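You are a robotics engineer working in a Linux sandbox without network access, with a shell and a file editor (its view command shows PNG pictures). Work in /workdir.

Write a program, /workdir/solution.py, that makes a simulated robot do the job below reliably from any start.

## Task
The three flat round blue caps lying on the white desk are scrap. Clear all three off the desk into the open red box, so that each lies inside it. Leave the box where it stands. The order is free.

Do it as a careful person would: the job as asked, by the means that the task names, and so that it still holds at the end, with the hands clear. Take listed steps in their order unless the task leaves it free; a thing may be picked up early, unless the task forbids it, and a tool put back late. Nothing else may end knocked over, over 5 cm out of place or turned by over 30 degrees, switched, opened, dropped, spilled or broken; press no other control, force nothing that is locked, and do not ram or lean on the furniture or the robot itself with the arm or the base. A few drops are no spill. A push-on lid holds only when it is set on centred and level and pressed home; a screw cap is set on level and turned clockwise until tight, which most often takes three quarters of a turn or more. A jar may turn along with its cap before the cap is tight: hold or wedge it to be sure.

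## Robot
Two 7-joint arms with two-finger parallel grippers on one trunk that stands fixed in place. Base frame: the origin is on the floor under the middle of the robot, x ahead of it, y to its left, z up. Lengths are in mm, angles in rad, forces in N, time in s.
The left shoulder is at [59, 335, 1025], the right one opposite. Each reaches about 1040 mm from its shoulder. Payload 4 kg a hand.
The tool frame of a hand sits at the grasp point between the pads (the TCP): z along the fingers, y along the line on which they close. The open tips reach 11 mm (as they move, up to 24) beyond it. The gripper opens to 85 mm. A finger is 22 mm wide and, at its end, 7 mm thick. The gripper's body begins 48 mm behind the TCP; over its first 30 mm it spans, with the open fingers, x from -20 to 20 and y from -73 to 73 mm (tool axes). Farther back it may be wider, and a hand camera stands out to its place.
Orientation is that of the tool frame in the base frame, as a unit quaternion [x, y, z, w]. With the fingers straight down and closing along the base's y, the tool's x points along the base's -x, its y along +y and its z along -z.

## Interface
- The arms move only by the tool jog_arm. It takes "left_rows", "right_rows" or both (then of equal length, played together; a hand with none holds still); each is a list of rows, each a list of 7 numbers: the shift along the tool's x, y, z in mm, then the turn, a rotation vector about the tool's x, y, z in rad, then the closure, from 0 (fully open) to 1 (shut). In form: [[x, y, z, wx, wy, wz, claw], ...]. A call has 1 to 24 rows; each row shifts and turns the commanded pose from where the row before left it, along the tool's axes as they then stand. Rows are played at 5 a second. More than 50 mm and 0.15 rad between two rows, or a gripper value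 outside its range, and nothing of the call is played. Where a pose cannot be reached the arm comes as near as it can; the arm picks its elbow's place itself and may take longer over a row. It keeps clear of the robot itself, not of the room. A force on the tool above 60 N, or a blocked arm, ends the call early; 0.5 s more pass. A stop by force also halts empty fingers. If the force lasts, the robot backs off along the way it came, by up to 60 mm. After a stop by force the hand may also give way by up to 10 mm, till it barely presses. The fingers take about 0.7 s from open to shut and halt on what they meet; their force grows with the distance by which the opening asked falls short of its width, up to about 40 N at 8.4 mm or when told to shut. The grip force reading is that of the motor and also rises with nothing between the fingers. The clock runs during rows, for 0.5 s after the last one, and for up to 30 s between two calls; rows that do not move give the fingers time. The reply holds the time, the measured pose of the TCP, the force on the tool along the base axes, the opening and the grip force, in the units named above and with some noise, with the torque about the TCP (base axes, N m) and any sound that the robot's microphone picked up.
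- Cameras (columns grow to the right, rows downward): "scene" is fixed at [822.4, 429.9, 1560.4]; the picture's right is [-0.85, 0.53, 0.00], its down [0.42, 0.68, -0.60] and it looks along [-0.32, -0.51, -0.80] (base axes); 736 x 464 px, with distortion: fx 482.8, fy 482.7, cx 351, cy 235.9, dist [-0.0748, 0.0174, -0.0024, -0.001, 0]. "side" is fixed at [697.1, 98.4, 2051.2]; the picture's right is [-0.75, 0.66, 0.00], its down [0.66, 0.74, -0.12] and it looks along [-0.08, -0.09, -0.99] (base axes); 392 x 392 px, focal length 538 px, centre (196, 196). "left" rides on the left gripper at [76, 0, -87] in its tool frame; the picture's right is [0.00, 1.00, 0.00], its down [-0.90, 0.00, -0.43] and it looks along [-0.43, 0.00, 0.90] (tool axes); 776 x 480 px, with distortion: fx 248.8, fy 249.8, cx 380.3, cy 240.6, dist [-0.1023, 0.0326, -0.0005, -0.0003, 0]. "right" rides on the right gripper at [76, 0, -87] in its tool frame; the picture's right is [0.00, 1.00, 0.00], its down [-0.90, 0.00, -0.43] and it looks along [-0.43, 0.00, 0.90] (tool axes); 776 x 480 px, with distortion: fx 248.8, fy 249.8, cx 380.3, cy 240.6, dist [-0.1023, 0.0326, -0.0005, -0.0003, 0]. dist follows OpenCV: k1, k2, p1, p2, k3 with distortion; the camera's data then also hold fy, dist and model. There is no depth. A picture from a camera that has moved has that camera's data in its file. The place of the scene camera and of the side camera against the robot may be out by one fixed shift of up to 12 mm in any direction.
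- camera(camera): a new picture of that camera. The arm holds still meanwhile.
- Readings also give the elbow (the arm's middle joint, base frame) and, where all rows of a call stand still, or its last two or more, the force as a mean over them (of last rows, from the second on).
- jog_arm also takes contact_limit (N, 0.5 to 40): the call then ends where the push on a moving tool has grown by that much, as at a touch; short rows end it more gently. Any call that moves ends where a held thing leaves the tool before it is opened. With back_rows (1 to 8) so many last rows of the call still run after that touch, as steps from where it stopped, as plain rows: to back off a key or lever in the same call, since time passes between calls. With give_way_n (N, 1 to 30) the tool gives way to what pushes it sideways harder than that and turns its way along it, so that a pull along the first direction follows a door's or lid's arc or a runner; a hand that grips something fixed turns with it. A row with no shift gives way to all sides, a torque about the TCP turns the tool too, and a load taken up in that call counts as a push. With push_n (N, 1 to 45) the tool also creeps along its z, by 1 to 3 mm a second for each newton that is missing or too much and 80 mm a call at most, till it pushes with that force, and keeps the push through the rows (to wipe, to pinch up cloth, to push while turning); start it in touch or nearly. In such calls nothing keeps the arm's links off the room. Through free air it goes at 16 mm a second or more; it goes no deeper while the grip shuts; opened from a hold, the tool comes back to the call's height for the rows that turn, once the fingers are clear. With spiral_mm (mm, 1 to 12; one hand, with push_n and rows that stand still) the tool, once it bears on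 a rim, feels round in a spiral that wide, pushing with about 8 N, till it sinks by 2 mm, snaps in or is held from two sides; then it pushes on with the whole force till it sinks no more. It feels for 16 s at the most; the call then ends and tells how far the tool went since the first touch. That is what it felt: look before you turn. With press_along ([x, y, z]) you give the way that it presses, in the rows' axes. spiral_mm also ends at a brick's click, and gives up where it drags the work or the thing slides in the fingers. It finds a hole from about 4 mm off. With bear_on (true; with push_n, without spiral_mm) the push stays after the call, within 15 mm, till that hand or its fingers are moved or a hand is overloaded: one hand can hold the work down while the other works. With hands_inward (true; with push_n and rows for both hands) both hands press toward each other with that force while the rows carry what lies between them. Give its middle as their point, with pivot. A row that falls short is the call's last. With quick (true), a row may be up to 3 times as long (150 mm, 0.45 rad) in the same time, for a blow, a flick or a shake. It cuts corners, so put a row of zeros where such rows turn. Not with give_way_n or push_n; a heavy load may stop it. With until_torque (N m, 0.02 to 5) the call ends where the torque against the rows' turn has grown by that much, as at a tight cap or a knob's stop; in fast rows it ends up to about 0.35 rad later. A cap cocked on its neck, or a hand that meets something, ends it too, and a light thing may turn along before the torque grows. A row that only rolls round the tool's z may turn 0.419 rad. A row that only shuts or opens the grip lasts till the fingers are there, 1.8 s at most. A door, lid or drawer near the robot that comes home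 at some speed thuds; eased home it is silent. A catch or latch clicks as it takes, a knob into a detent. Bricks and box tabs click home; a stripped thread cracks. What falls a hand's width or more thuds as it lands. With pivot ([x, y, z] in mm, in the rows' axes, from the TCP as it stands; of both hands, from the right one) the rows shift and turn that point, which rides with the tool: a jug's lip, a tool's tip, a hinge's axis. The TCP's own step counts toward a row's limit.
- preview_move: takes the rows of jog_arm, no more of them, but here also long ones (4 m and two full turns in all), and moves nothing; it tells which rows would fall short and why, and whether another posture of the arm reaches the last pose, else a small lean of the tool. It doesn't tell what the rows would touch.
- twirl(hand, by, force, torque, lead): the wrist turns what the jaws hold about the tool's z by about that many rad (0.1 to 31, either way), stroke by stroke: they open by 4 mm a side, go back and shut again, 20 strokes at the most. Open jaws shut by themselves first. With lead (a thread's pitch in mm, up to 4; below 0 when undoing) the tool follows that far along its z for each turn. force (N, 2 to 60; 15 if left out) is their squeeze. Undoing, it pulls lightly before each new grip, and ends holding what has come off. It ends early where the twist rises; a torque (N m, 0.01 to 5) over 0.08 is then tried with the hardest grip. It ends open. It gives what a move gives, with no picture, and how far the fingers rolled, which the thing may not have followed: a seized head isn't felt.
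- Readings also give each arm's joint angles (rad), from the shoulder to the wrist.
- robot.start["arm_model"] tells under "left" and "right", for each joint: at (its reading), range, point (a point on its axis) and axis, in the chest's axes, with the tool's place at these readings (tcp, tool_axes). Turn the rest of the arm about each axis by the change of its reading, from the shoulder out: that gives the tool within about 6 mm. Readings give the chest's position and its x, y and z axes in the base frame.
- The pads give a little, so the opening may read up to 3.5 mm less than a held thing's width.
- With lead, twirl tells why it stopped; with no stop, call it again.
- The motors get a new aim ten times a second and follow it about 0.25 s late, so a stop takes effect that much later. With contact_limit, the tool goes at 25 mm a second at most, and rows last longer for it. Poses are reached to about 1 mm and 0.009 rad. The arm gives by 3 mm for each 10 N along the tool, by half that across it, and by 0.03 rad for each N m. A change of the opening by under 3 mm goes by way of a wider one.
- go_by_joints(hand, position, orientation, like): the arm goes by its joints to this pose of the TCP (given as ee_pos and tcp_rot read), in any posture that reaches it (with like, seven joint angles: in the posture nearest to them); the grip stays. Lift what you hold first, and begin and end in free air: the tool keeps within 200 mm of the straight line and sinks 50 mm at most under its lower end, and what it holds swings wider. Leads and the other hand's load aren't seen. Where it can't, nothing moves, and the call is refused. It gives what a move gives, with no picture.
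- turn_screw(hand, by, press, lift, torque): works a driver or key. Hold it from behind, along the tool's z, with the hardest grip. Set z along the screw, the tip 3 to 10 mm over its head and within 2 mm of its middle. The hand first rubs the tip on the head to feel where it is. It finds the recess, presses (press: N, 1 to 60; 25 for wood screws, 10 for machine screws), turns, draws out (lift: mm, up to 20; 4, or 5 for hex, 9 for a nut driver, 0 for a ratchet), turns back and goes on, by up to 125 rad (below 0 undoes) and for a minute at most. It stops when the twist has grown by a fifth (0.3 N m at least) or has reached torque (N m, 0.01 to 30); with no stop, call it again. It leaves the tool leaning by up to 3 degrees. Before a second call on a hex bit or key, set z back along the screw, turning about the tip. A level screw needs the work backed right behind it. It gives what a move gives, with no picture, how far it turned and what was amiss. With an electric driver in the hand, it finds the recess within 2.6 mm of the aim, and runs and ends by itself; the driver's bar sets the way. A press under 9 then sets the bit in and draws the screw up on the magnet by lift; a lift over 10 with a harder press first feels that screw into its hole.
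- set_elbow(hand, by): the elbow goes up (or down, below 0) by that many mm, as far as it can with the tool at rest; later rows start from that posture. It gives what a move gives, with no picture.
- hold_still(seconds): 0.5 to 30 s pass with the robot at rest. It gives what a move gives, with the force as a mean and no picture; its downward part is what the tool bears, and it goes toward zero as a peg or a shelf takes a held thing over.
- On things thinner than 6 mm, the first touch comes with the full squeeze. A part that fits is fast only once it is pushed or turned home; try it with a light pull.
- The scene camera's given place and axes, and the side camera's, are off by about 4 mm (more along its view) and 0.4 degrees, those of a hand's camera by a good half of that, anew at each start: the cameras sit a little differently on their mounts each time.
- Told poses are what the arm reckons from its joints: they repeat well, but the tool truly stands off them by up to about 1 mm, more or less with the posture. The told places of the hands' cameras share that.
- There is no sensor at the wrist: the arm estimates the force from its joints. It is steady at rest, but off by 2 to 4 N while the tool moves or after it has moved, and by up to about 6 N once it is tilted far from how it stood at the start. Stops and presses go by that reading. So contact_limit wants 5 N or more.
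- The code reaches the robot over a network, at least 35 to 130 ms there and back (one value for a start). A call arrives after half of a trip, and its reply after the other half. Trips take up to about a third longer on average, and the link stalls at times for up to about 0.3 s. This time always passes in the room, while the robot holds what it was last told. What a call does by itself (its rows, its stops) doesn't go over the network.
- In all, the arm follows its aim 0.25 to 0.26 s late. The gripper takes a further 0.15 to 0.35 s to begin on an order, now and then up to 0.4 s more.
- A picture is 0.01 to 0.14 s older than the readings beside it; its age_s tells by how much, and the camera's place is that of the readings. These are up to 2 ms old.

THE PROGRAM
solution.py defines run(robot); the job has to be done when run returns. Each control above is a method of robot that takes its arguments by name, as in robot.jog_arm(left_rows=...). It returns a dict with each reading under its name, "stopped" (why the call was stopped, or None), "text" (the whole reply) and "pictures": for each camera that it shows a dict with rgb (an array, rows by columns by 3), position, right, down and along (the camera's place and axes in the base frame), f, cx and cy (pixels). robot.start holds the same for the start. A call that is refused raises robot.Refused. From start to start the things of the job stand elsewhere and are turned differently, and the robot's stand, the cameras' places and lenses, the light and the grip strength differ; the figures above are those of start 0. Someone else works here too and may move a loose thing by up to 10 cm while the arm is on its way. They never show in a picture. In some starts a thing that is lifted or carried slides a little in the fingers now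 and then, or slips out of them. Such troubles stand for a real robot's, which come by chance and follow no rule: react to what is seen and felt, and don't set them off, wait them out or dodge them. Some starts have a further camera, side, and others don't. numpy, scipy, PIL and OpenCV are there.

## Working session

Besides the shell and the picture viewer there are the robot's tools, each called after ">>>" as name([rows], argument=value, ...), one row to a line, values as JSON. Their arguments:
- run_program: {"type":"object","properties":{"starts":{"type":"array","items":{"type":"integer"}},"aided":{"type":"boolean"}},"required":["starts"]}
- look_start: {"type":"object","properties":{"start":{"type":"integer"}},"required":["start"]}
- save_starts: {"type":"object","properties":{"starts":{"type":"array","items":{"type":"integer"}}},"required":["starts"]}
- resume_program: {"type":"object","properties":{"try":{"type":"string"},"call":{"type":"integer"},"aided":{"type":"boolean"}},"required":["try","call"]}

Start 0 reads:
clock: 0.0
left_ee_pos: [476.9, 261.3, 1069.6]
left_tcp_rot: [0.002, 1.0, 0.0, 0.002]
left_contact_force: [0.0, 0.0, 0.0]
left_wrist_torque: [0.0, 0.0, 0.0]
left_gripper_width: 85.1
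left_grasp_force: 0.0
left_joint angles: [-0.138, 0.297, -0.412, 1.456, 0.12, 1.41, 2.868]
left_elbow: [179.1, 352.0, 1427.9]
right_ee_pos: [426.2, -172.9, 1106.0]
right_tcp_rot: [0.001, 1.0, 0.0, 0.0]
right_contact_force: [0.0, 0.0, 0.0]
right_wrist_torque: [0.0, 0.0, 0.0]
right_gripper_width: 85.1
right_grasp_force: 0.1
right_joint angles: [-0.192, 0.293, -0.82, 1.415, 0.213, 1.524, 2.524]
right_elbow: [174.1, -360.0, 1428.9]
chest position: [-0.0, 0.1, 1024.7]
chest axes: [[1.0, -0.0004, 0.0], [0.0004, 1.0, 0.0], [0.0, 0.0, 1.0]]
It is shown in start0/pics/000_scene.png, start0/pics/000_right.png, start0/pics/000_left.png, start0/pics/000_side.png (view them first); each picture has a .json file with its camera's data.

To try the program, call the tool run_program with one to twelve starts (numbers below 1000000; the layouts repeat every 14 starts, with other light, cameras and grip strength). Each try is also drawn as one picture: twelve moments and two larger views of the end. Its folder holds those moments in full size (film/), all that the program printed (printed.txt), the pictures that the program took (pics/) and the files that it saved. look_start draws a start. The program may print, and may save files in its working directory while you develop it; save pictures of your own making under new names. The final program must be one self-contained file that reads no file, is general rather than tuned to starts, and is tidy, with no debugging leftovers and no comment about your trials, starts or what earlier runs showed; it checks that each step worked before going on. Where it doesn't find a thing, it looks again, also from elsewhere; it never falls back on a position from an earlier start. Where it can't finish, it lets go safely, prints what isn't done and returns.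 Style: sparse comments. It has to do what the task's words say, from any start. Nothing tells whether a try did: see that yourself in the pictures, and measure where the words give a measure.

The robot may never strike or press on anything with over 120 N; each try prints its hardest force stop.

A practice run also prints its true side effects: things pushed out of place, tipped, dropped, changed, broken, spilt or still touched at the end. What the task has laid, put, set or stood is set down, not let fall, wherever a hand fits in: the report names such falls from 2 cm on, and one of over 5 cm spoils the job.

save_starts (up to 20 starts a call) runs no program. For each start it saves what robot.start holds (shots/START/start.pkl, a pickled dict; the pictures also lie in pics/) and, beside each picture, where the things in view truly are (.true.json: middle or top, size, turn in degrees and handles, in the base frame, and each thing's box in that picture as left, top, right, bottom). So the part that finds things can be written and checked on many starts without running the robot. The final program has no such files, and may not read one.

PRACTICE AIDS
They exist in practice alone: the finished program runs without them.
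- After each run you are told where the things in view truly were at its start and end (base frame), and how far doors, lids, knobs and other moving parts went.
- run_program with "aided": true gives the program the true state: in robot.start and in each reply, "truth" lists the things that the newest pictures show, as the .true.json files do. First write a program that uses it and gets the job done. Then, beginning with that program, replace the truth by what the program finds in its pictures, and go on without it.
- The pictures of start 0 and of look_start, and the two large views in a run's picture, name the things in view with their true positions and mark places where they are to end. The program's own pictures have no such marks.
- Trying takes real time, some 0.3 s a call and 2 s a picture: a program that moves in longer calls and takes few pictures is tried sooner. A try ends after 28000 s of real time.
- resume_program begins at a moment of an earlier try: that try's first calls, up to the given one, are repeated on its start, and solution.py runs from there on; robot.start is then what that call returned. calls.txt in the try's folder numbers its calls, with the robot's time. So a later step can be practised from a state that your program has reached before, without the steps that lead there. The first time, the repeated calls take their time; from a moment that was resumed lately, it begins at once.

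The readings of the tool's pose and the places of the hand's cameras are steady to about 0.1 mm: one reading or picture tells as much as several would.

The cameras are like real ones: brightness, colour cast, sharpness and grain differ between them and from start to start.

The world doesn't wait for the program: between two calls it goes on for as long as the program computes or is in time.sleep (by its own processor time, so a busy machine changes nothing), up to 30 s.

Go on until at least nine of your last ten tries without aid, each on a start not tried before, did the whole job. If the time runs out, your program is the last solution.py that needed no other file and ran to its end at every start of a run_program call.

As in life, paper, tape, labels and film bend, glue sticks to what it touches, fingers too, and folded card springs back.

```bash
cd /workdir; ls -laR . | head -50; for f in start0/pics/*.json; do echo $f; cat $f; echo; done; nproc; python3 -c "import cv2, scipy, numpy; print(cv2.__version__, scipy.__version__, numpy.__version__)"
```

```text
.:
total 16
drwxr-xr-x  4 agent agent 4096 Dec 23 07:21 .
drwxr-xr-x 22 root  root  4096 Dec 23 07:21 ..
drwxr-xr-x  2 agent agent 4096 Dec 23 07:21 pics
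drwxr-xr-x  3 agent agent 4096 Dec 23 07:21 start0

./pics:
total 8
drwxr-xr-x 2 agent agent 4096 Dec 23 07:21 .
drwxr-xr-x 4 agent agent 4096 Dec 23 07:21 ..

./start0:
total 12
drwxr-xr-x 3 agent agent 4096 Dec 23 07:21 .
drwxr-xr-x 4 agent agent 4096 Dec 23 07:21 ..
drwxr-xr-x 2 agent agent 4096 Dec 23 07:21 pics

./start0/pics:
total 1668
drwxr-xr-x 2 agent agent   4096 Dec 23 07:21 .
drwxr-xr-x 3 agent agent   4096 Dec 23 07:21 ..
-rw-r--r-- 1 agent agent    274 Jan  1  1970 000_left.json
-rw-r--r-- 1 agent agent 434471 Jan  1  1970 000_left.png
-rw-r--r-- 1 agent agent    274 Jan  1  1970 000_right.json
-rw-r--r-- 1 agent agent 512560 Jan  1  1970 000_right.png
-rw-r--r-- 1 agent agent    271 Jan  1  1970 000_scene.json
-rw-r--r-- 1 agent agent 525940 Jan  1  1970 000_scene.png
-rw-r--r-- 1 agent agent    195 Jan  1  1970 000_side.json
-rw-r--r-- 1 agent agent 200289 Jan  1  1970 000_side.png
start0/pics/000_left.json
{"position": [400.4, 261.3, 1156.0], "right": [0.0027, 1.0, 0.0005], "down": [0.9007, -0.0027, 0.4345], "along": [0.4345, -0.0007, -0.9007], "f": 248.8, "cx": 380.3, "cy": 240.6, "fy": 249.8, "dist": [-0.1023, 0.0326, -0.0005, -0.0003, 0], "model": "radial", "age_s": 0.053}
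start0/pics/000_right.json
{"position": [349.6, -173.4, 1193.8], "right": [0.001, 1.0, 0.0001], "down": [0.9017, -0.0009, 0.4324], "along": [0.4324, -0.0003, -0.9017], "f": 248.8, "cx": 380.3, "cy": 240.6, "fy": 249.8, "dist": [-0.1023, 0.0326, -0.0005, -0.0003, 0], "model": "radial", "age_s": 0.032}
start0/pics/000_scene.json
{"position": [822.4, 429.9, 1560.4], "right": [-0.85, 0.5268, 0.0], "down": [0.4203, 0.678, -0.603], "along": [-0.3177, -0.5125, -0.7977], "f": 482.8, "cx": 351.0, "cy": 235.9, "fy": 482.7, "dist": [-0.0748, 0.0174, -0.0024, -0.001, 0], "model": "radial", "age_s": 0.037}
start0/pics/000_side.json
{"position": [697.1, 98.4, 2051.2], "right": [-0.7483, 0.6633, 0.0], "down": [0.6587, 0.7432, -0.1171], "along": [-0.0777, -0.0876, -0.9931], "f": 538.5, "cx": 196.0, "cy": 196.0, "age_s": 0.031}
2
4.12.0 1.16.1 2.3.5
```

View /workdir/start0/pics/000_scene.png

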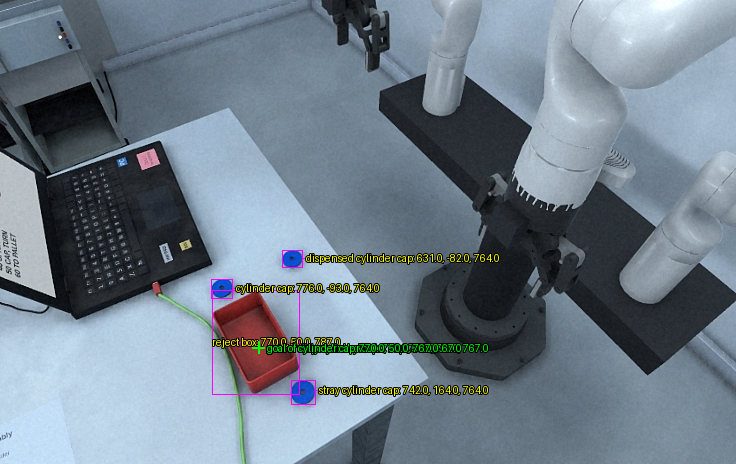

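View /workdir/start0/pics/000_right.png

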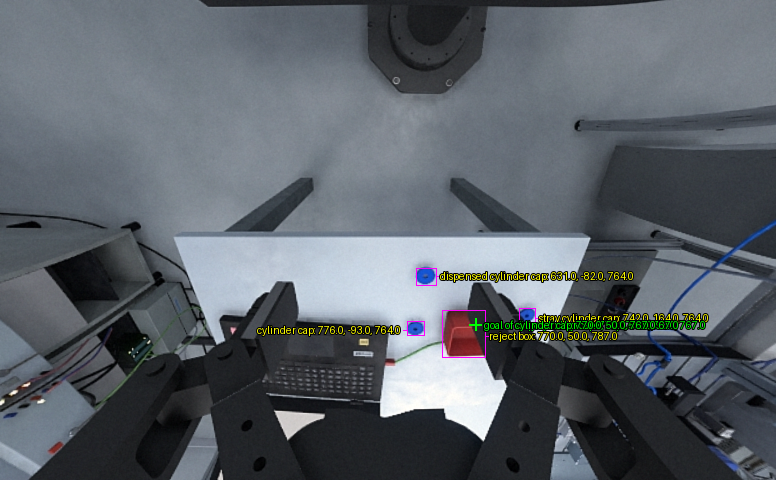

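View /workdir/start0/pics/000_left.png

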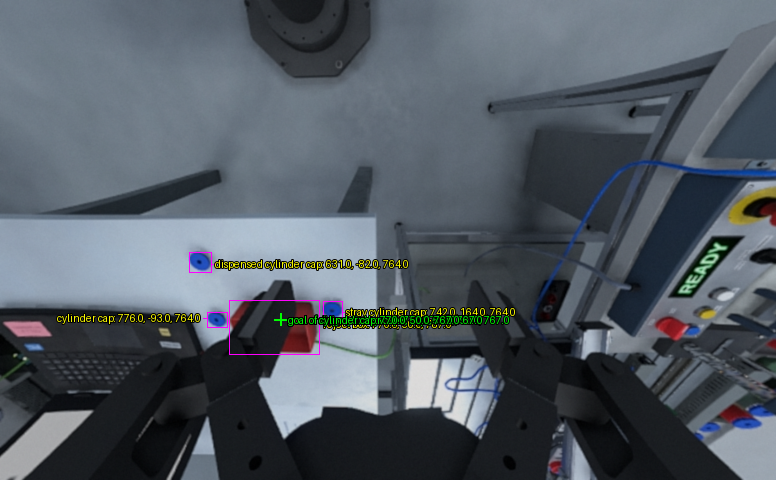

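View /workdir/start0/pics/000_side.png

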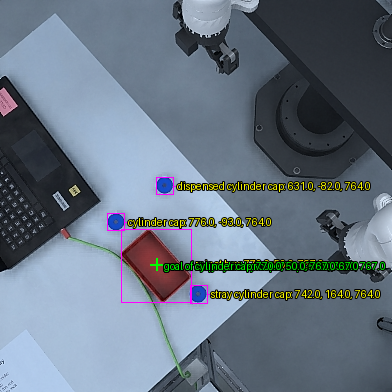

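>>> save_starts(starts=[0,1,2,3,4,5,6,7,8,9,10,11,12,13,14,15,16,17,18,19])

```text
shots/0: start.pkl, pics/000_scene.true.json, pics/000_right.true.json, pics/000_left.true.json, pics/000_side.true.json
shots/1: start.pkl, pics/000_scene.true.json, pics/000_right.true.json, pics/000_left.true.json, pics/000_side.true.json
shots/2: start.pkl, pics/000_scene.true.json, pics/000_right.true.json, pics/000_left.true.json, pics/000_side.true.json
shots/3: start.pkl, pics/000_scene.true.json, pics/000_right.true.json, pics/000_left.true.json, pics/000_side.true.json
shots/4: start.pkl, pics/000_scene.true.json, pics/000_right.true.json, pics/000_left.true.json, pics/000_side.true.json
shots/5: start.pkl, pics/000_scene.true.json, pics/000_right.true.json, pics/000_left.true.json, pics/000_side.true.json
shots/6: start.pkl, pics/000_scene.true.json, pics/000_right.true.json, pics/000_left.true.json, pics/000_side.true.json
shots/7: start.pkl, pics/000_scene.true.json, pics/000_right.true.json, pics/000_left.true.json, pics/000_side.true.json
shots/8: start.pkl, pics/000_scene.true.json, pics/000_right.true.json, pics/000_left.true.json, pics/000_side.true.json
shots/9: start.pkl, pics/000_scene.true.json, pics/000_right.true.json, pics/000_left.true.json, pics/000_side.true.json
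shots/10: start.pkl, pics/000_scene.true.json, pics/000_right.true.json, pics/000_left.true.json, pics/000_side.true.json
shots/11: start.pkl, pics/000_scene.true.json, pics/000_right.true.json, pics/000_left.true.json, pics/000_side.true.json
shots/12: start.pkl, pics/000_scene.true.json, pics/000_right.true.json, pics/000_left.true.json, pics/000_side.true.json
shots/13: start.pkl, pics/000_scene.true.json, pics/000_right.true.json, pics/000_left.true.json, pics/000_side.true.json
shots/14: start.pkl, pics/000_scene.true.json, pics/000_right.true.json, pics/000_left.true.json, pics/000_side.true.json
shots/15: start.pkl, pics/000_scene.true.json, pics/000_right.true.json, pics/000_left.true.json, pics/000_side.true.json
shots/16: start.pkl, pics/000_scene.true.json, pics/000_right.true.json, pics/000_left.true.json, pics/000_side.true.json
shots/17: start.pkl, pics/000_scene.true.json, pics/000_right.true.json, pics/000_left.true.json, pics/000_side.true.json
shots/18: start.pkl, pics/000_scene.true.json, pics/000_right.true.json, pics/000_left.true.json, pics/000_side.true.json
shots/19: start.pkl, pics/000_scene.true.json, pics/000_right.true.json, pics/000_left.true.json, pics/000_side.true.json
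```

```bash
cd /workdir; ls shots/0 shots/0/pics; cat shots/0/pics/000_scene.true.json; echo; python3 -c "
import pickle
s=pickle.load(open('shots/0/start.pkl','rb'))
for k,v in s.items():
    if k=='pictures':
        for c,p in v.items(): print(c,{a:(b if a!='rgb' else b.shape) for a,b in p.items()})
    else: print(k,repr(v))
"
```

```text
shots/0:
pics
start.pkl

shots/0/pics:
000_left.json
000_left.png
000_left.true.json
000_right.json
000_right.png
000_right.true.json
000_scene.json
000_scene.png
000_scene.true.json
000_side.json
000_side.png
000_side.true.json
{"time_s": 0.0, "things": [{"name": "dispensed cylinder cap", "centre": [631.0, -82.0, 764.0], "size": [40.0, 40.0, 8.0], "yaw": 123.0, "tilt": 0, "foot_top_z": [760.0, 768.0], "box": [282, 250, 302, 267]}, {"name": "reject box", "centre": [770.0, 50.0, 787.0], "size": [150.0, 90.0, 55.0], "yaw": -90.0, "tilt": 0, "foot_top_z": [760.0, 815.0], "box": [212, 290, 299, 394]}, {"name": "stray cylinder cap", "centre": [742.0, 164.0, 764.0], "size": [40.0, 40.0, 8.0], "yaw": 68.0, "tilt": 0, "foot_top_z": [760.0, 768.0], "box": [291, 380, 315, 404]}, {"name": "cylinder cap", "centre": [776.0, -93.0, 764.0], "size": [40.0, 40.0, 8.0], "yaw": -140.0, "tilt": 0, "foot_top_z": [760.0, 768.0], "box": [211, 279, 232, 298]}]}
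stopped None
text 'clock: 0.0\nleft_ee_pos: [476.9, 261.3, 1069.6]\nleft_tcp_rot: [0.002, 1.0, 0.0, 0.002]\nleft_contact_force: [0.0, 0.0, 0.0]\nleft_wrist_torque: [0.0, 0.0, 0.0]\nleft_gripper_width: 85.1\nleft_grasp_force: 0.0\nleft_joint angles: [-0.138, 0.297, -0.412, 1.456, 0.12, 1.41, 2.868]\nleft_elbow: [179.1, 352.0, 1427.9]\nright_ee_pos: [426.2, -172.9, 1106.0]\nright_tcp_rot: [0.001, 1.0, 0.0, 0.0]\nright_contact_force: [0.0, 0.0, 0.0]\nright_wrist_torque: [0.0, 0.0, 0.0]\nright_gripper_width: 85.1\nright_grasp_force: 0.1\nright_joint angles: [-0.192, 0.293, -0.82, 1.415, 0.213, 1.524, 2.524]\nright_elbow: [174.1, -360.0, 1428.9]\nchest position: [-0.0, 0.1, 1024.7]\nchest axes: [[1.0, -0.0004, 0.0], [0.0004, 1.0, 0.0], [0.0, 0.0, 1.0]]'
clock 0.0
left_ee_pos [476.9, 261.3, 1069.6]
left_tcp_rot [0.002, 1.0, 0.0, 0.002]
left_contact_force [0.0, 0.0, 0.0]
left_wrist_torque [0.0, 0.0, 0.0]
left_gripper_width 85.1
left_grasp_force 0.0
left_joint angles [-0.138, 0.297, -0.412, 1.456, 0.12, 1.41, 2.868]
left_elbow [179.1, 352.0, 1427.9]
right_ee_pos [426.2, -172.9, 1106.0]
right_tcp_rot [0.001, 1.0, 0.0, 0.0]
right_contact_force [0.0, 0.0, 0.0]
right_wrist_torque [0.0, 0.0, 0.0]
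right_gripper_width 85.1
right_grasp_force 0.1
right_joint angles [-0.192, 0.293, -0.82, 1.415, 0.213, 1.524, 2.524]
right_elbow [174.1, -360.0, 1428.9]
chest position [-0.0, 0.1, 1024.7]
chest axes [[1.0, -0.0004, 0.0], [0.0004, 1.0, 0.0], [0.0, 0.0, 1.0]]
scene {'position': array([ 822.4,  429.9, 1560.4]), 'right': array([-0.85  ,  0.5268,  0.    ]), 'down': array([ 0.4203,  0.678 , -0.603 ]), 'along': array([-0.3177, -0.5125, -0.7977]), 'f': 482.8, 'cx': 351.0, 'cy': 235.9, 'fy': 482.7, 'dist': array([-0.0748,  0.0174, -0.0024, -0.001 ,  0.    ]), 'model': 'radial', 'age_s': 0.037, 'rgb': (464, 736, 3)}
right {'position': array([ 349.6, -173.4, 1193.8]), 'right': array([1.e-03, 1.e+00, 1.e-04]), 'down': array([ 9.017e-01, -9.000e-04,  4.324e-01]), 'along': array([ 4.324e-01, -3.000e-04, -9.017e-01]), 'f': 248.8, 'cx': 380.3, 'cy': 240.6, 'fy': 249.8, 'dist': array([-0.1023,  0.0326, -0.0005, -0.0003,  0.    ]), 'model': 'radial', 'age_s': 0.032, 'rgb': (480, 776, 3)}
left {'position': array([ 400.4,  261.3, 1156. ]), 'right': array([2.7e-03, 1.0e+00, 5.0e-04]), 'down': array([ 0.9007, -0.0027,  0.4345]), 'along': array([ 4.345e-01, -7.000e-04, -9.007e-01]), 'f': 248.8, 'cx': 380.3, 'cy': 240.6, 'fy': 249.8, 'dist': array([-0.1023,  0.0326, -0.0005, -0.0003,  0.    ]), 'model': 'radial', 'age_s': 0.053, 'rgb': (480, 776, 3)}
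side {'position': array([ 697.1,   98.4, 2051.2]), 'right': array([-0.7483,  0.6633,  0.    ]), 'down': array([ 0.6587,  0.7432, -0.1171]), 'along': array([-0.0777, -0.0876, -0.9931]), 'f': 538.5, 'cx': 196.0, 'cy': 196.0, 'age_s': 0.031, 'rgb': (392, 392, 3)}
arm_model {'left': {'at': [-0.13858, 0.2974, -0.41242, 1.4563, 0.12043, 1.41023, 2.8674], 'range': [[-3.05433, 3.05433], [-2.19911, 2.19911], [-3.05433, 3.05433], [0.03491, 2.53073], [-3.05433, 3.05433], [-2.04204, 2.04204], [-3.05433, 3.05433]], 'point': [[60.0, 330.0, -128.4], [59.3, 335.3, 0.0], [119.4, 350.1, 201.1], [178.9, 352.5, 403.0], [375.3, 290.2, 371.0], [475.9, 261.5, 354.3], [476.3, 261.4, 186.9]], 'axis': [[0.0, 0.0, -1.0], [-0.1381, 0.9904, 0.0], [0.2902, 0.0405, 0.9561], [0.2531, 0.9603, -0.1174], [0.95, -0.2696, -0.1574], [0.2732, 0.962, 0.0013], [0.0027, 0.0006, -1.0]], 'slides': [False, False, False, False, False, False, False], 'tcp': [476.7, 261.5, 44.8], 'tool_axes': [[-1.0, 0.0025, -0.0027], [0.0025, 1.0, 0.0006], [0.0027, 0.0006, -1.0]]}, 'right': {'at': [-0.19234, 0.29339, -0.81996, 1.41599, 0.21328, 1.5228, 2.52462], 'range': [[-3.05433, 3.05433], [-2.19911, 2.19911], [-3.05433, 3.05433], [0.03491, 2.53073], [-3.05433, 3.05433], [-2.04204, 2.04204], [-3.05433, 3.05433]], 'point': [[60.0, -330.0, -128.4], [59.0, -335.3, 0.0], [117.5, -353.2, 201.4], [173.7, -359.7, 404.1], [340.1, -234.2, 395.6], [426.3, -173.0, 390.6], [426.3, -172.8, 223.1]], 'axis': [[0.0, 0.0, 1.0], [0.1911, 0.9816, 0.0], [-0.2839, 0.0553, -0.9572], [-0.5566, 0.8034, 0.2115], [-0.8152, -0.5772, 0.0473], [-0.5778, 0.8161, 0.0], [-0.0005, -0.0004, 1.0]], 'slides': [False, False, False, False, False, False, False], 'tcp': [426.4, -172.7, 81.1], 'tool_axes': [[-1.0, 0.0009, -0.0005], [0.0009, 1.0, 0.0004], [0.0005, 0.0004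, -1.0]]}}
```

```bash
cd /workdir; python3 -c "
import pickle,json,glob
for i in range(20):
    s=pickle.load(open(f'shots/{i}/start.pkl','rb'))
    print(i, list(s['pictures']), s['left_ee_pos'], s['right_ee_pos'], s['chest position'], s['pictures']['scene']['position'], s['pictures']['scene']['rgb'].shape)
    t=json.load(open(f'shots/{i}/pics/000_scene.true.json'))
    print('   ',t if i==1 else '')
"
```

```text
0 ['scene', 'right', 'left', 'side'] [476.9, 261.3, 1069.6] [426.2, -172.9, 1106.0] [-0.0, 0.1, 1024.7] [ 822.4  429.9 1560.4] (464, 736, 3)
    
1 ['scene', 'right', 'left', 'side'] [443.0, 123.4, 1106.6] [424.9, -177.8, 1121.0] [-0.0, 0.1, 1024.8] [ 872.9  807.5 1557.6] (464, 736, 3)
    {'time_s': 0.0, 'things': [{'name': 'dispensed cylinder cap', 'centre': [731.0, -139.0, 764.0], 'size': [40.0, 40.0, 8.0], 'yaw': -63.0, 'tilt': 0, 'foot_top_z': [760.0, 768.0], 'box': [223, 296, 243, 311]}, {'name': 'reject box', 'centre': [667.0, 51.0, 787.0], 'size': [150.0, 90.0, 55.0], 'yaw': 94.0, 'tilt': 0, 'foot_top_z': [760.0, 815.0], 'box': [255, 307, 332, 394]}, {'name': 'stray cylinder cap', 'centre': [529.0, 61.0, 764.0], 'size': [40.0, 40.0, 8.0], 'yaw': 85.0, 'tilt': 0, 'foot_top_z': [760.0, 768.0], 'box': [354, 331, 375, 348]}, {'name': 'cylinder cap', 'centre': [610.0, -182.0, 764.0], 'size': [40.0, 40.0, 8.0], 'yaw': 25.0, 'tilt': 0, 'foot_top_z': [760.0, 768.0], 'box': [274, 270, 293, 284]}]}
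2 ['scene', 'right', 'left', 'side'] [515.3, 172.1, 1044.5] [425.3, -175.7, 1101.5] [-0.1, 0.0, 1025.0] [1053.2  375.5 1323.4] (464, 736, 3)
    
3 ['scene', 'right', 'left', 'side'] [440.4, 133.4, 1093.2] [503.7, -204.3, 1053.5] [0.0, 0.0, 1024.9] [1043.2  339.6 1344.7] (464, 736, 3)
    
4 ['scene', 'right', 'left', 'side'] [435.1, 146.5, 1057.0] [465.5, -280.4, 1039.4] [0.1, 0.0, 1024.9] [1108.5  218.  1393.2] (464, 736, 3)
    
5 ['scene', 'right', 'left', 'side'] [414.1, 198.8, 1113.2] [441.5, -128.9, 1044.4] [-0.1, 0.0, 1024.7] [ 813.5  488.9 1471.6] (464, 736, 3)
    
6 ['scene', 'right', 'left', 'side'] [416.1, 195.3, 1086.8] [436.3, -145.6, 1076.1] [0.1, 0.1, 1024.9] [1391.4  -88.  1658.2] (464, 736, 3)
    
7 ['scene', 'right', 'left', 'side'] [488.1, 238.8, 1046.8] [425.0, -175.9, 1093.2] [-0.0, -0.0, 1024.9] [ 976.  -205.6 1499.9] (464, 736, 3)
    
8 ['scene', 'right', 'left', 'side'] [434.5, 150.8, 1110.5] [421.2, -185.3, 1127.1] [-0.1, -0.0, 1024.8] [ 979.   358.1 1397.1] (464, 736, 3)
    
9 ['scene', 'right', 'left', 'side'] [445.9, 111.5, 1121.7] [495.1, -225.0, 1044.1] [-0.1, 0.1, 1024.7] [1016.    39.5 1457.6] (464, 736, 3)
    
10 ['scene', 'right', 'left', 'side'] [480.6, 254.2, 1061.6] [501.5, -209.8, 1047.4] [-0.1, -0.0, 1024.9] [ 895.3 -282.3 1512.1] (464, 736, 3)
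    
11 ['scene', 'right', 'left', 'side'] [463.3, 283.4, 1077.2] [440.1, -133.0, 1125.8] [-0.0, 0.1, 1024.9] [ 961.4 -234.9 1454.2] (464, 736, 3)
    
12 ['scene', 'right', 'left', 'side'] [421.5, 184.7, 1108.0] [422.1, -182.0, 1077.9] [-0.0, 0.1, 1024.8] [1022.8  388.4 1403.3] (464, 736, 3)
    
13 ['scene', 'right', 'left', 'side'] [425.8, 173.7, 1060.1] [497.8, -219.5, 1063.0] [-0.0, 0.2, 1024.8] [ 830.5  465.8 1397.7] (464, 736, 3)
    
14 ['scene', 'right', 'left', 'side'] [431.0, 160.2, 1102.9] [433.3, -154.0, 1119.0] [0.1, -0.0, 1024.9] [1187.9   49.3 1404.6] (464, 736, 3)
    
15 ['scene', 'right', 'left', 'side'] [448.3, 102.2, 1070.6] [421.4, -183.6, 1095.4] [0.0, 0.0, 1024.7] [1073.2  305.  1321.2] (464, 736, 3)
    
16 ['scene', 'right', 'left', 'side'] [424.7, 174.7, 1086.0] [487.3, -240.4, 1052.5] [-0.1, -0.0, 1024.8] [ 789.8  479.3 1421.4] (464, 736, 3)
    
17 ['scene', 'right', 'left', 'side'] [434.1, 152.5, 1121.1] [486.9, -241.8, 1051.3] [0.0, -0.1, 1024.7] [ 798.4  547.3 1307.8] (464, 736, 3)
    
18 ['scene', 'right', 'left', 'side'] [441.1, 133.5, 1045.9] [412.2, -205.3, 1096.9] [0.1, 0.0, 1025.0] [ 875.9 -594.6 1354.6] (464, 736, 3)
    
19 ['scene', 'right', 'left', 'side'] [487.1, 240.4, 1073.7] [493.8, -226.9, 1060.1] [-0.1, 0.1, 1024.8] [1128.5   81.6 1401.8] (464, 736, 3)
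    
```

```bash
cd /workdir; mkdir -p dev; python3 -c "
import pickle,json,glob
import numpy as np, cv2
for i in range(20):
    T={}
    for c in ['scene','left','right','side']:
        try: t=json.load(open(f'shots/{i}/pics/000_{c}.true.json'))
        except: continue
        for th in t['things']: T[th['name']]=th
    print(i, ' | '.join(f\"{n[:6]} {th['centre']} {th['size'] if 'box' in n else ''} {th['yaw'] if 'box' in n else ''}\" for n,th in sorted(T.items())))
for cam in ['scene','left','right','side']:
  for k in range(0,20,6):
    ims=[]
    for i in range(k,min(k+6,20)):
        s=pickle.load(open(f'shots/{i}/start.pkl','rb'))
        im=s['pictures'][cam]['rgb'][:,:,::-1].copy()
        cv2.putText(im,str(i),(10,30),0,1,(0,255,255),2)
        ims.append(im)
    while len(ims)<6: ims.append(ims[0]*0)
    cv2.imwrite(f'dev/m_{cam}_{k}.png',np.vstack([np.hstack(ims[j:j+2]) for j in (0,2,4)]))
"
```

```text
0 cylind [776.0, -93.0, 764.0]   | dispen [631.0, -82.0, 764.0]   | reject [770.0, 50.0, 787.0] [150.0, 90.0, 55.0] -90.0 | stray  [742.0, 164.0, 764.0]  
1 cylind [610.0, -182.0, 764.0]   | dispen [731.0, -139.0, 764.0]   | reject [667.0, 51.0, 787.0] [150.0, 90.0, 55.0] 94.0 | stray  [529.0, 61.0, 764.0]  
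2 cylind [713.0, -154.0, 764.0]   | dispen [521.0, -118.0, 764.0]   | networ [810.0, 65.0, 750.0]   | reject [720.0, 0.0, 787.0] [150.0, 90.0, 55.0] -90.0 | stray  [635.0, 142.0, 764.0]  
3 cylind [591.0, -165.0, 764.0]   | dispen [644.0, 120.0, 764.0]   | reject [748.0, -78.0, 787.0] [150.0, 90.0, 55.0] 78.0 | stray  [576.0, -36.0, 764.0]  
4 cylind [525.0, -142.0, 764.0]   | dispen [729.0, 87.0, 764.0]   | reject [588.0, -48.0, 787.0] [150.0, 90.0, 55.0] 0.0 | stray  [675.0, -160.0, 764.0]  
5 cylind [522.0, 31.0, 764.0]   | dispen [690.0, 156.0, 764.0]   | reject [700.0, -53.0, 787.0] [150.0, 90.0, 55.0] 95.0 | stray  [545.0, -65.0, 764.0]  
6 cylind [571.0, 154.0, 764.0]   | dispen [670.0, -121.0, 764.0]   | reject [770.0, 50.0, 787.0] [150.0, 90.0, 55.0] -90.0 | stray  [641.0, 123.0, 764.0]  
7 cylind [605.0, -163.0, 764.0]   | dispen [707.0, 125.0, 764.0]   | reject [690.0, 9.0, 787.0] [150.0, 90.0, 55.0] 91.0 | stray  [527.0, 126.0, 764.0]  
8 cylind [523.0, -12.0, 764.0]   | dispen [593.0, -100.0, 764.0]   | reject [720.0, 0.0, 787.0] [150.0, 90.0, 55.0] -90.0 | stray  [532.0, 172.0, 764.0]  
9 cylind [528.0, -74.0, 764.0]   | dispen [624.0, -195.0, 764.0]   | networ [832.0, -254.0, 774.0]   | reject [663.0, -67.0, 787.0] [150.0, 90.0, 55.0] 86.0 | stray  [521.0, 124.0, 764.0]  
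10 cylind [542.0, -133.0, 764.0]   | dispen [528.0, 7.0, 764.0]   | networ [832.0, -154.0, 774.0]   | reject [679.0, 46.0, 787.0] [150.0, 90.0, 55.0] -48.0 | stray  [588.0, 208.0, 764.0]  
11 cylind [621.0, 172.0, 764.0]   | dispen [582.0, -45.0, 764.0]   | reject [720.0, 50.0, 787.0] [150.0, 90.0, 55.0] -90.0 | stray  [559.0, 181.0, 764.0]  
12 cylind [706.0, -17.0, 764.0]   | dispen [619.0, -89.0, 764.0]   | reject [704.0, 137.0, 787.0] [150.0, 90.0, 55.0] -90.0 | stray  [547.0, 105.0, 764.0]  
13 cylind [611.0, -206.0, 764.0]   | dispen [682.0, -144.0, 764.0]   | reject [726.0, -23.0, 787.0] [150.0, 90.0, 55.0] -97.0 | stray  [622.0, 118.0, 764.0]  
14 cylind [776.0, -93.0, 764.0]   | dispen [631.0, -82.0, 764.0]   | reject [770.0, 50.0, 787.0] [150.0, 90.0, 55.0] -90.0 | stray  [742.0, 164.0, 764.0]  
15 cylind [610.0, -182.0, 764.0]   | dispen [731.0, -139.0, 764.0]   | reject [667.0, 51.0, 787.0] [150.0, 90.0, 55.0] 94.0 | stray  [529.0, 61.0, 764.0]  
16 cylind [713.0, -154.0, 764.0]   | dispen [521.0, -118.0, 764.0]   | networ [832.0, -204.0, 774.0]   | reject [720.0, 0.0, 787.0] [150.0, 90.0, 55.0] -90.0 | stray  [635.0, 142.0, 764.0]  
17 cylind [591.0, -165.0, 764.0]   | dispen [644.0, 120.0, 764.0]   | reject [748.0, -78.0, 787.0] [150.0, 90.0, 55.0] 78.0 | stray  [576.0, -36.0, 764.0]  
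18 cylind [525.0, -142.0, 764.0]   | dispen [729.0, 87.0, 764.0]   | reject [588.0, -48.0, 787.0] [150.0, 90.0, 55.0] 0.0 | stray  [675.0, -160.0, 764.0]  
19 cylind [522.0, 31.0, 764.0]   | dispen [690.0, 156.0, 764.0]   | networ [832.0, -204.0, 774.0]   | reject [700.0, -53.0, 787.0] [150.0, 90.0, 55.0] 95.0 | stray  [545.0, -65.0, 764.0]  
```

View /workdir/dev/m_scene_0.png

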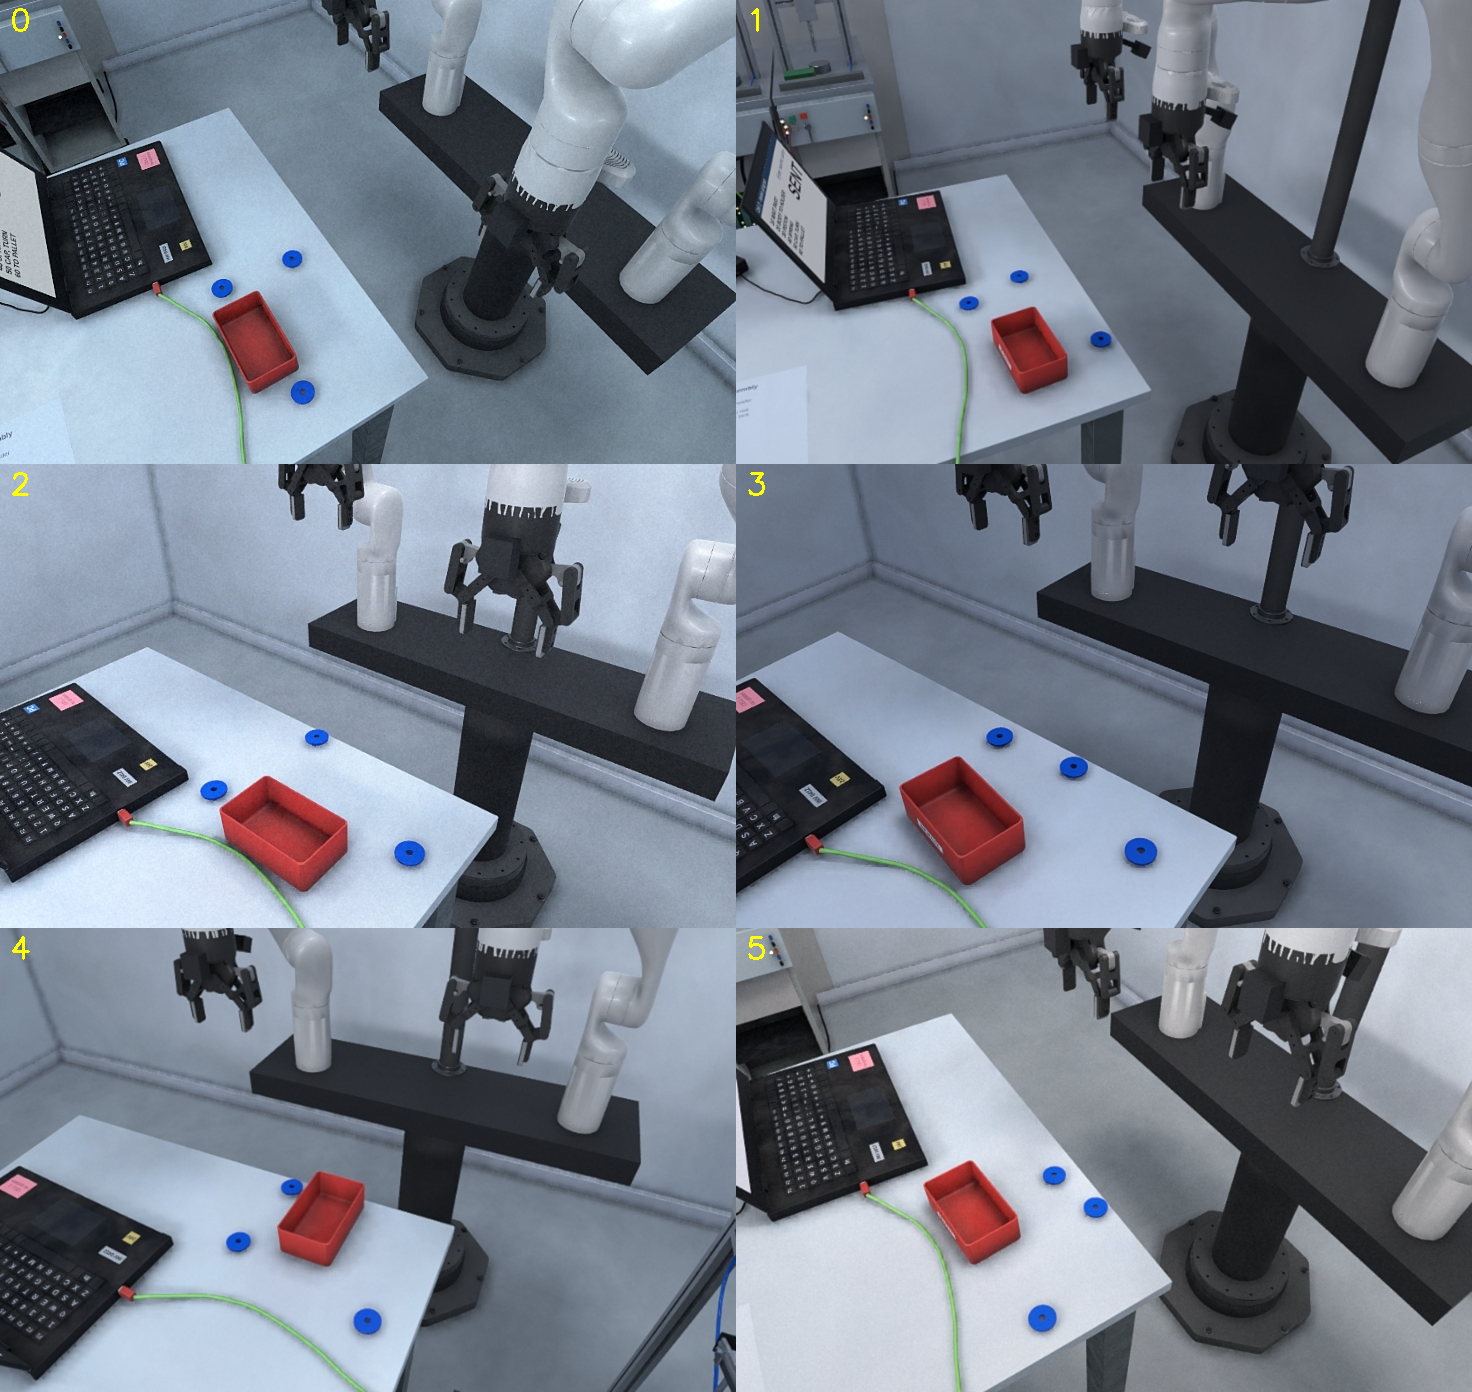

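View /workdir/dev/m_scene_6.png

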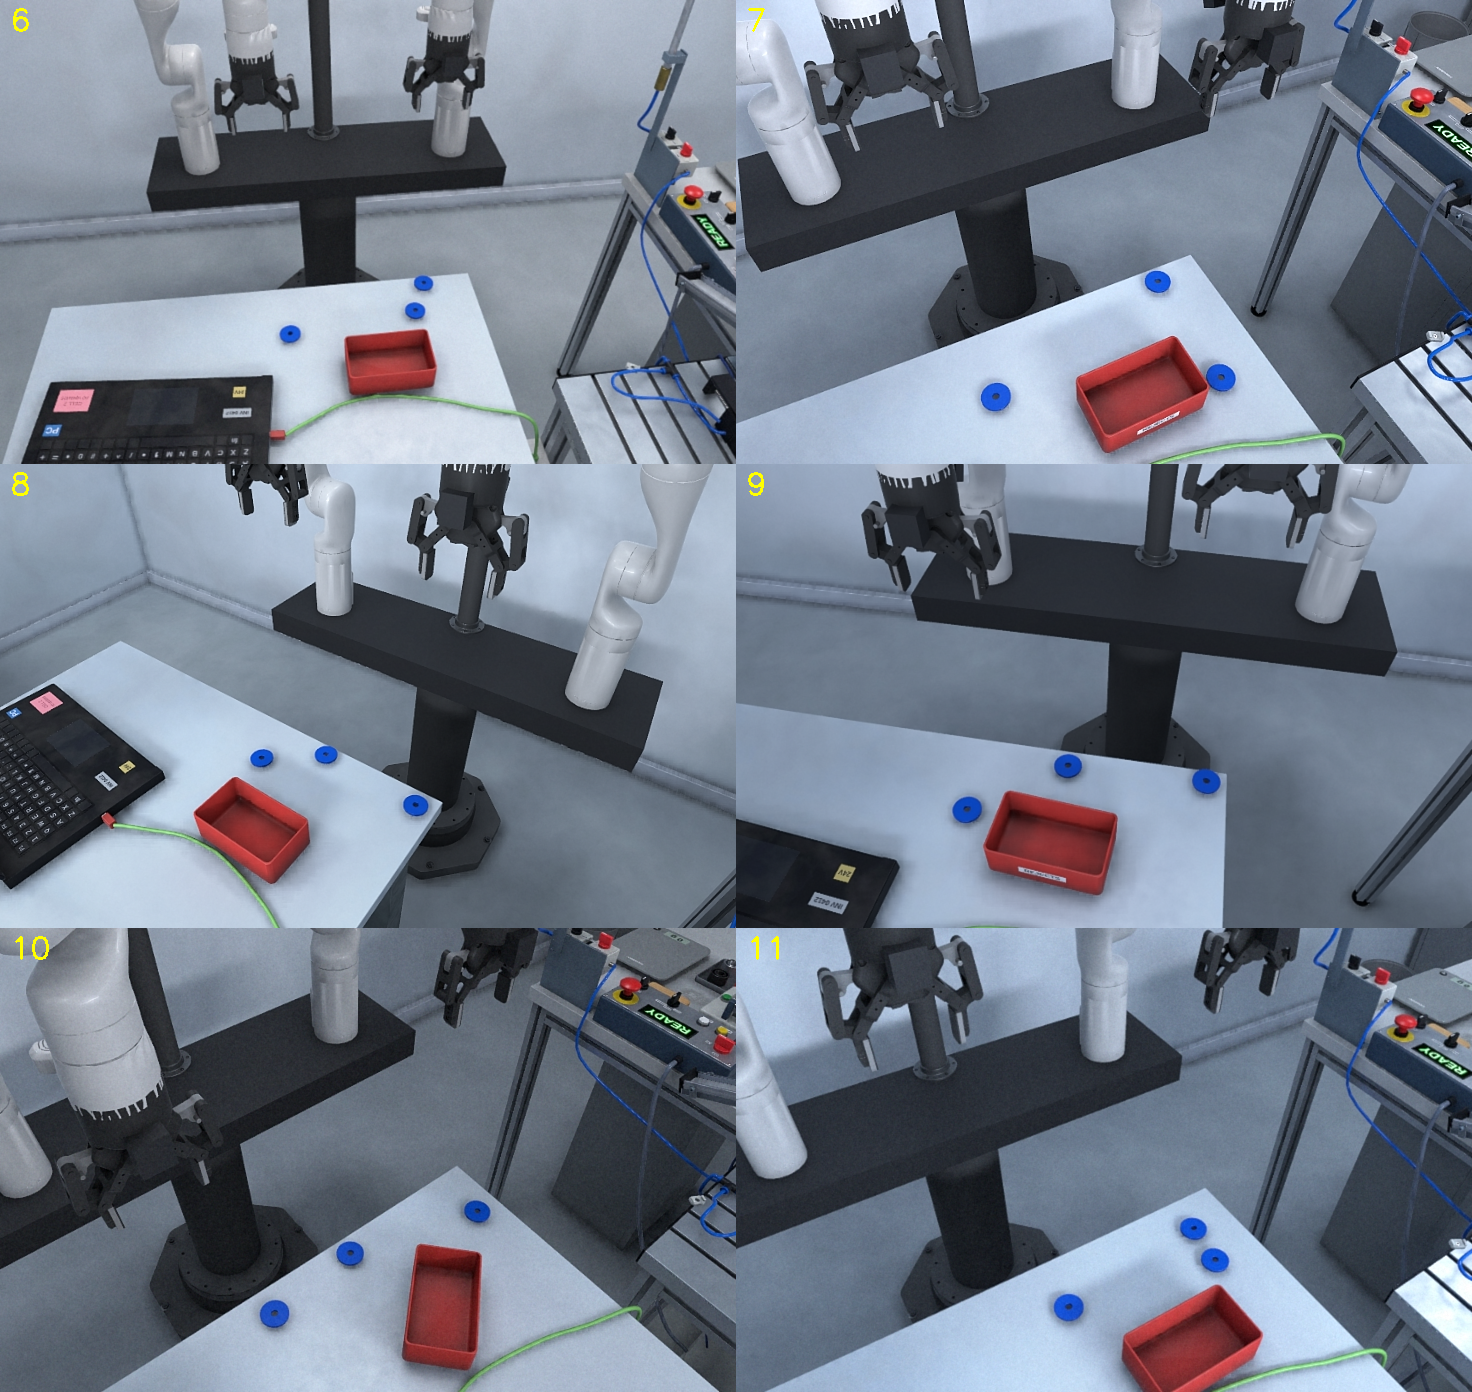

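View /workdir/dev/m_scene_12.png

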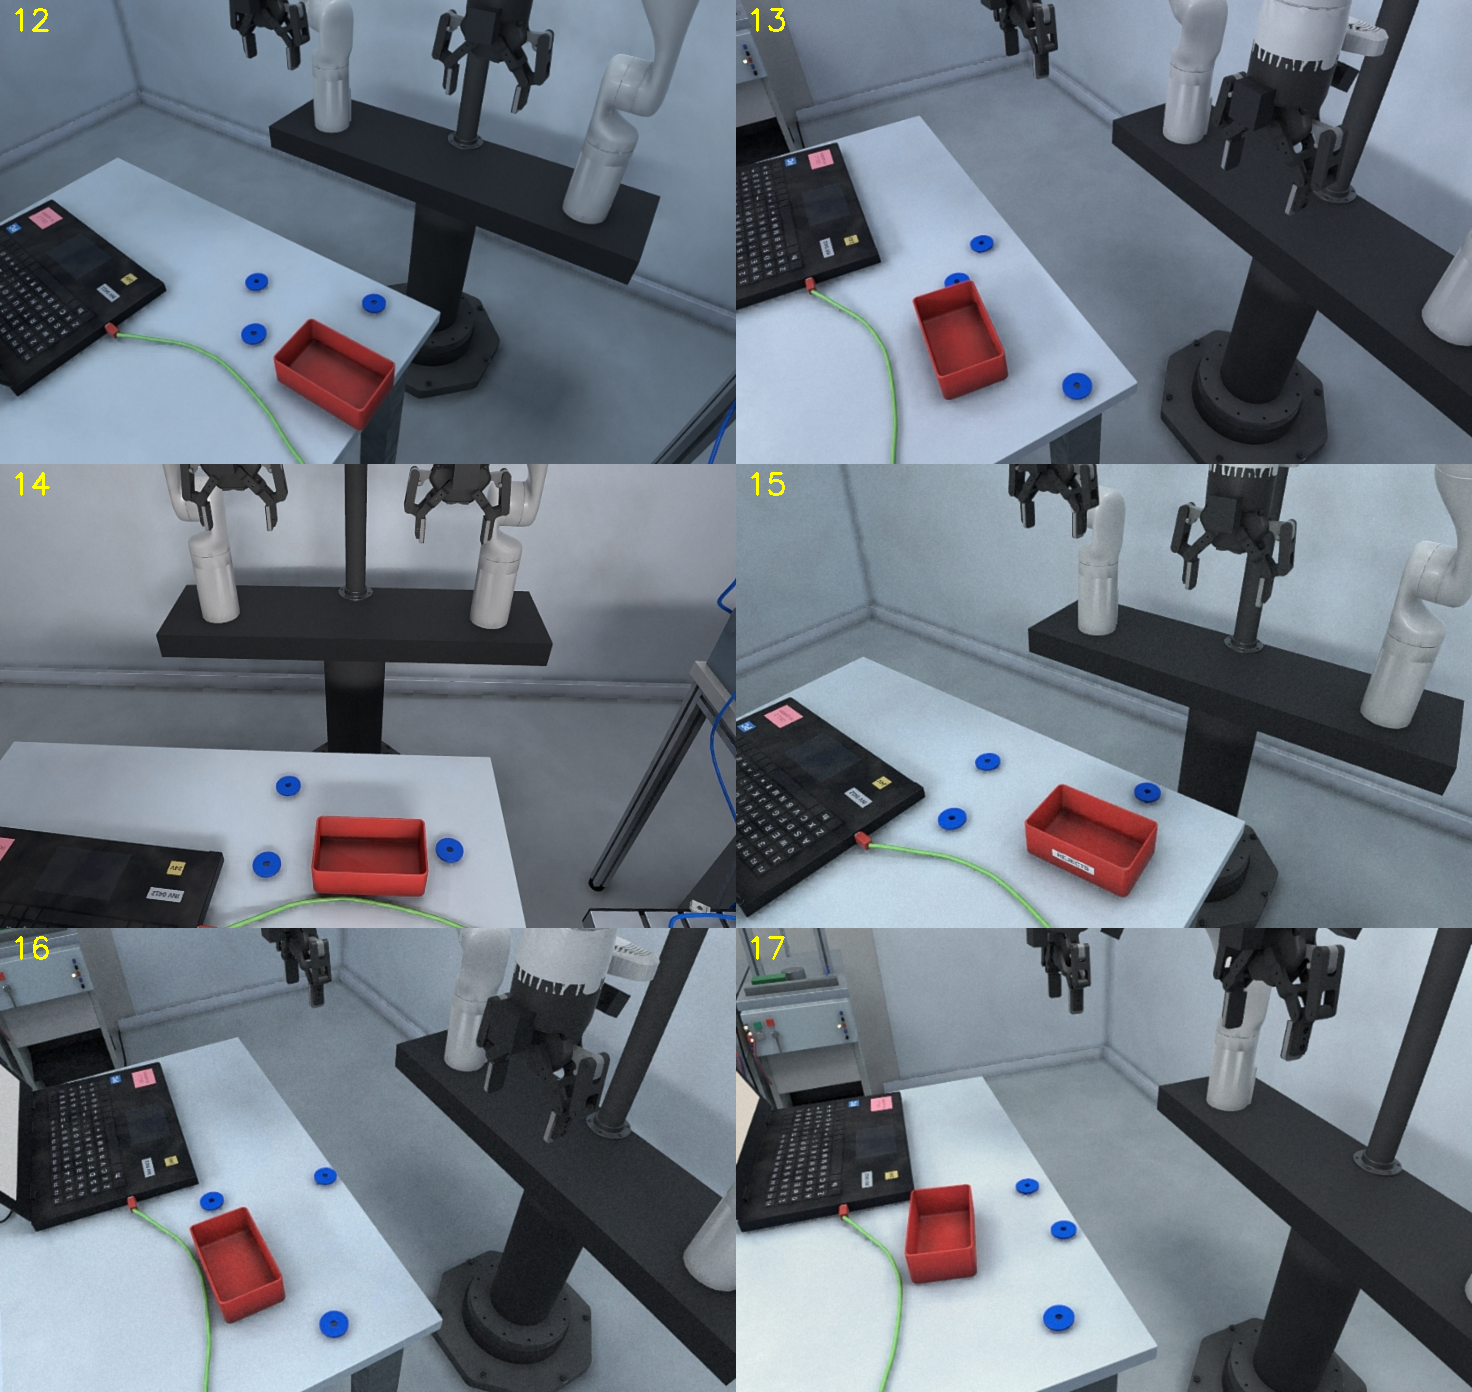

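```bash
cd /workdir; grep -h -o '{"name": "network[^}]*}' shots/*/pics/*.true.json | sort | uniq; python3 -c "
import pickle,json,glob
import numpy as np, cv2
ims=[]
for i in range(14):
    s=pickle.load(open(f'shots/{i}/start.pkl','rb'))
    im=cv2.resize(s['pictures']['side']['rgb'][:,:,::-1].copy(),(360,360))
    cv2.putText(im,str(i),(10,30),0,1,(0,255,255),2)
    ims.append(im)
ims+= [ims[0]*0]*2
cv2.imwrite('dev/side.png',np.vstack([np.hstack(ims[j:j+4]) for j in (0,4,8,12)]))
ims=[]
for i in [2,3,7,9,14,15,17,13]:
    s=pickle.load(open(f'shots/{i}/start.pkl','rb'))
    t=json.load(open(f'shots/{i}/pics/000_scene.true.json'))
    for th in t['things']:
        if 'cap' in th['name']:
            l,tp,r,b=th['box']; cx,cy=(l+r)//2,(tp+b)//2
            ims.append(cv2.resize(s['pictures']['scene']['rgb'][cy-22:cy+22,cx-22:cx+22,::-1],(220,220),interpolation=cv2.INTER_CUBIC))
cv2.imwrite('dev/caps.png',np.vstack([np.hstack(ims[j:j+6]) for j in (0,6,12,18)]))
"
```

```text
{"name": "network cable", "centre": [810.0, 65.0, 750.0], "corners": [[833.0, -187.0, 774.0], [852.0, 255.0, 640.0], [852.0, 255.0, 640.0], [833.0, -187.0, 774.0]], "top_z": 774.0, "box": [129, 357, 318, 486]}
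{"name": "network cable", "centre": [810.0, 65.0, 750.0], "corners": [[833.0, -187.0, 774.0], [852.0, 255.0, 640.0], [852.0, 255.0, 640.0], [833.0, -187.0, 774.0]], "top_z": 774.0, "box": [207, 301, 414, 343]}
{"name": "network cable", "centre": [810.0, 65.0, 750.0], "corners": [[833.0, -187.0, 774.0], [852.0, 255.0, 640.0], [852.0, 255.0, 640.0], [833.0, -187.0, 774.0]], "top_z": 774.0, "box": [375, 325, 425, 349]}
{"name": "network cable", "centre": [810.0, 65.0, 750.0], "corners": [[833.0, -187.0, 774.0], [852.0, 255.0, 640.0], [852.0, 255.0, 640.0], [833.0, -187.0, 774.0]], "top_z": 774.0, "box": [49, 216, 120, 392]}
{"name": "network plug", "centre": [832.0, -154.0, 774.0], "size": [33.0, 12.0, 14.0], "yaw": -94.0, "tilt": 0, "foot_top_z": [767.0, 781.0], "box": [193, 337, 207, 346]}
{"name": "network plug", "centre": [832.0, -154.0, 774.0], "size": [33.0, 12.0, 14.0], "yaw": -94.0, "tilt": 0, "foot_top_z": [767.0, 781.0], "box": [342, 116, 355, 127]}
{"name": "network plug", "centre": [832.0, -154.0, 774.0], "size": [33.0, 12.0, 14.0], "yaw": -94.0, "tilt": 0, "foot_top_z": [767.0, 781.0], "box": [404, 338, 416, 348]}
{"name": "network plug", "centre": [832.0, -154.0, 774.0], "size": [33.0, 12.0, 14.0], "yaw": -94.0, "tilt": 0, "foot_top_z": [767.0, 781.0]}
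{"name": "network plug", "centre": [832.0, -204.0, 774.0], "size": [33.0, 12.0, 14.0], "yaw": -94.0, "tilt": 0, "foot_top_z": [767.0, 781.0], "box": [121, 460, 147, 478]}
{"name": "network plug", "centre": [832.0, -204.0, 774.0], "size": [33.0, 12.0, 14.0], "yaw": -94.0, "tilt": 0, "foot_top_z": [767.0, 781.0], "box": [127, 268, 138, 285]}
{"name": "network plug", "centre": [832.0, -204.0, 774.0], "size": [33.0, 12.0, 14.0], "yaw": -94.0, "tilt": 0, "foot_top_z": [767.0, 781.0], "box": [179, 330, 194, 339]}
{"name": "network plug", "centre": [832.0, -204.0, 774.0], "size": [33.0, 12.0, 14.0], "yaw": -94.0, "tilt": 0, "foot_top_z": [767.0, 781.0], "box": [346, 95, 360, 106]}
{"name": "network plug", "centre": [832.0, -204.0, 774.0], "size": [33.0, 12.0, 14.0], "yaw": -94.0, "tilt": 0, "foot_top_z": [767.0, 781.0], "box": [388, 340, 399, 349]}
{"name": "network plug", "centre": [832.0, -204.0, 774.0], "size": [33.0, 12.0, 14.0], "yaw": -94.0, "tilt": 0, "foot_top_z": [767.0, 781.0], "box": [393, 343, 406, 353]}
{"name": "network plug", "centre": [832.0, -204.0, 774.0], "size": [33.0, 12.0, 14.0], "yaw": -94.0, "tilt": 0, "foot_top_z": [767.0, 781.0]}
{"name": "network plug", "centre": [832.0, -254.0, 774.0], "size": [33.0, 12.0, 14.0], "yaw": -94.0, "tilt": 0, "foot_top_z": [767.0, 781.0], "box": [119, 479, 140, 484]}
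{"name": "network plug", "centre": [832.0, -254.0, 774.0], "size": [33.0, 12.0, 14.0], "yaw": -94.0, "tilt": 0, "foot_top_z": [767.0, 781.0], "box": [362, 344, 375, 354]}
{"name": "network plug", "centre": [832.0, -254.0, 774.0], "size": [33.0, 12.0, 14.0], "yaw": -94.0, "tilt": 0, "foot_top_z": [767.0, 781.0]}
```

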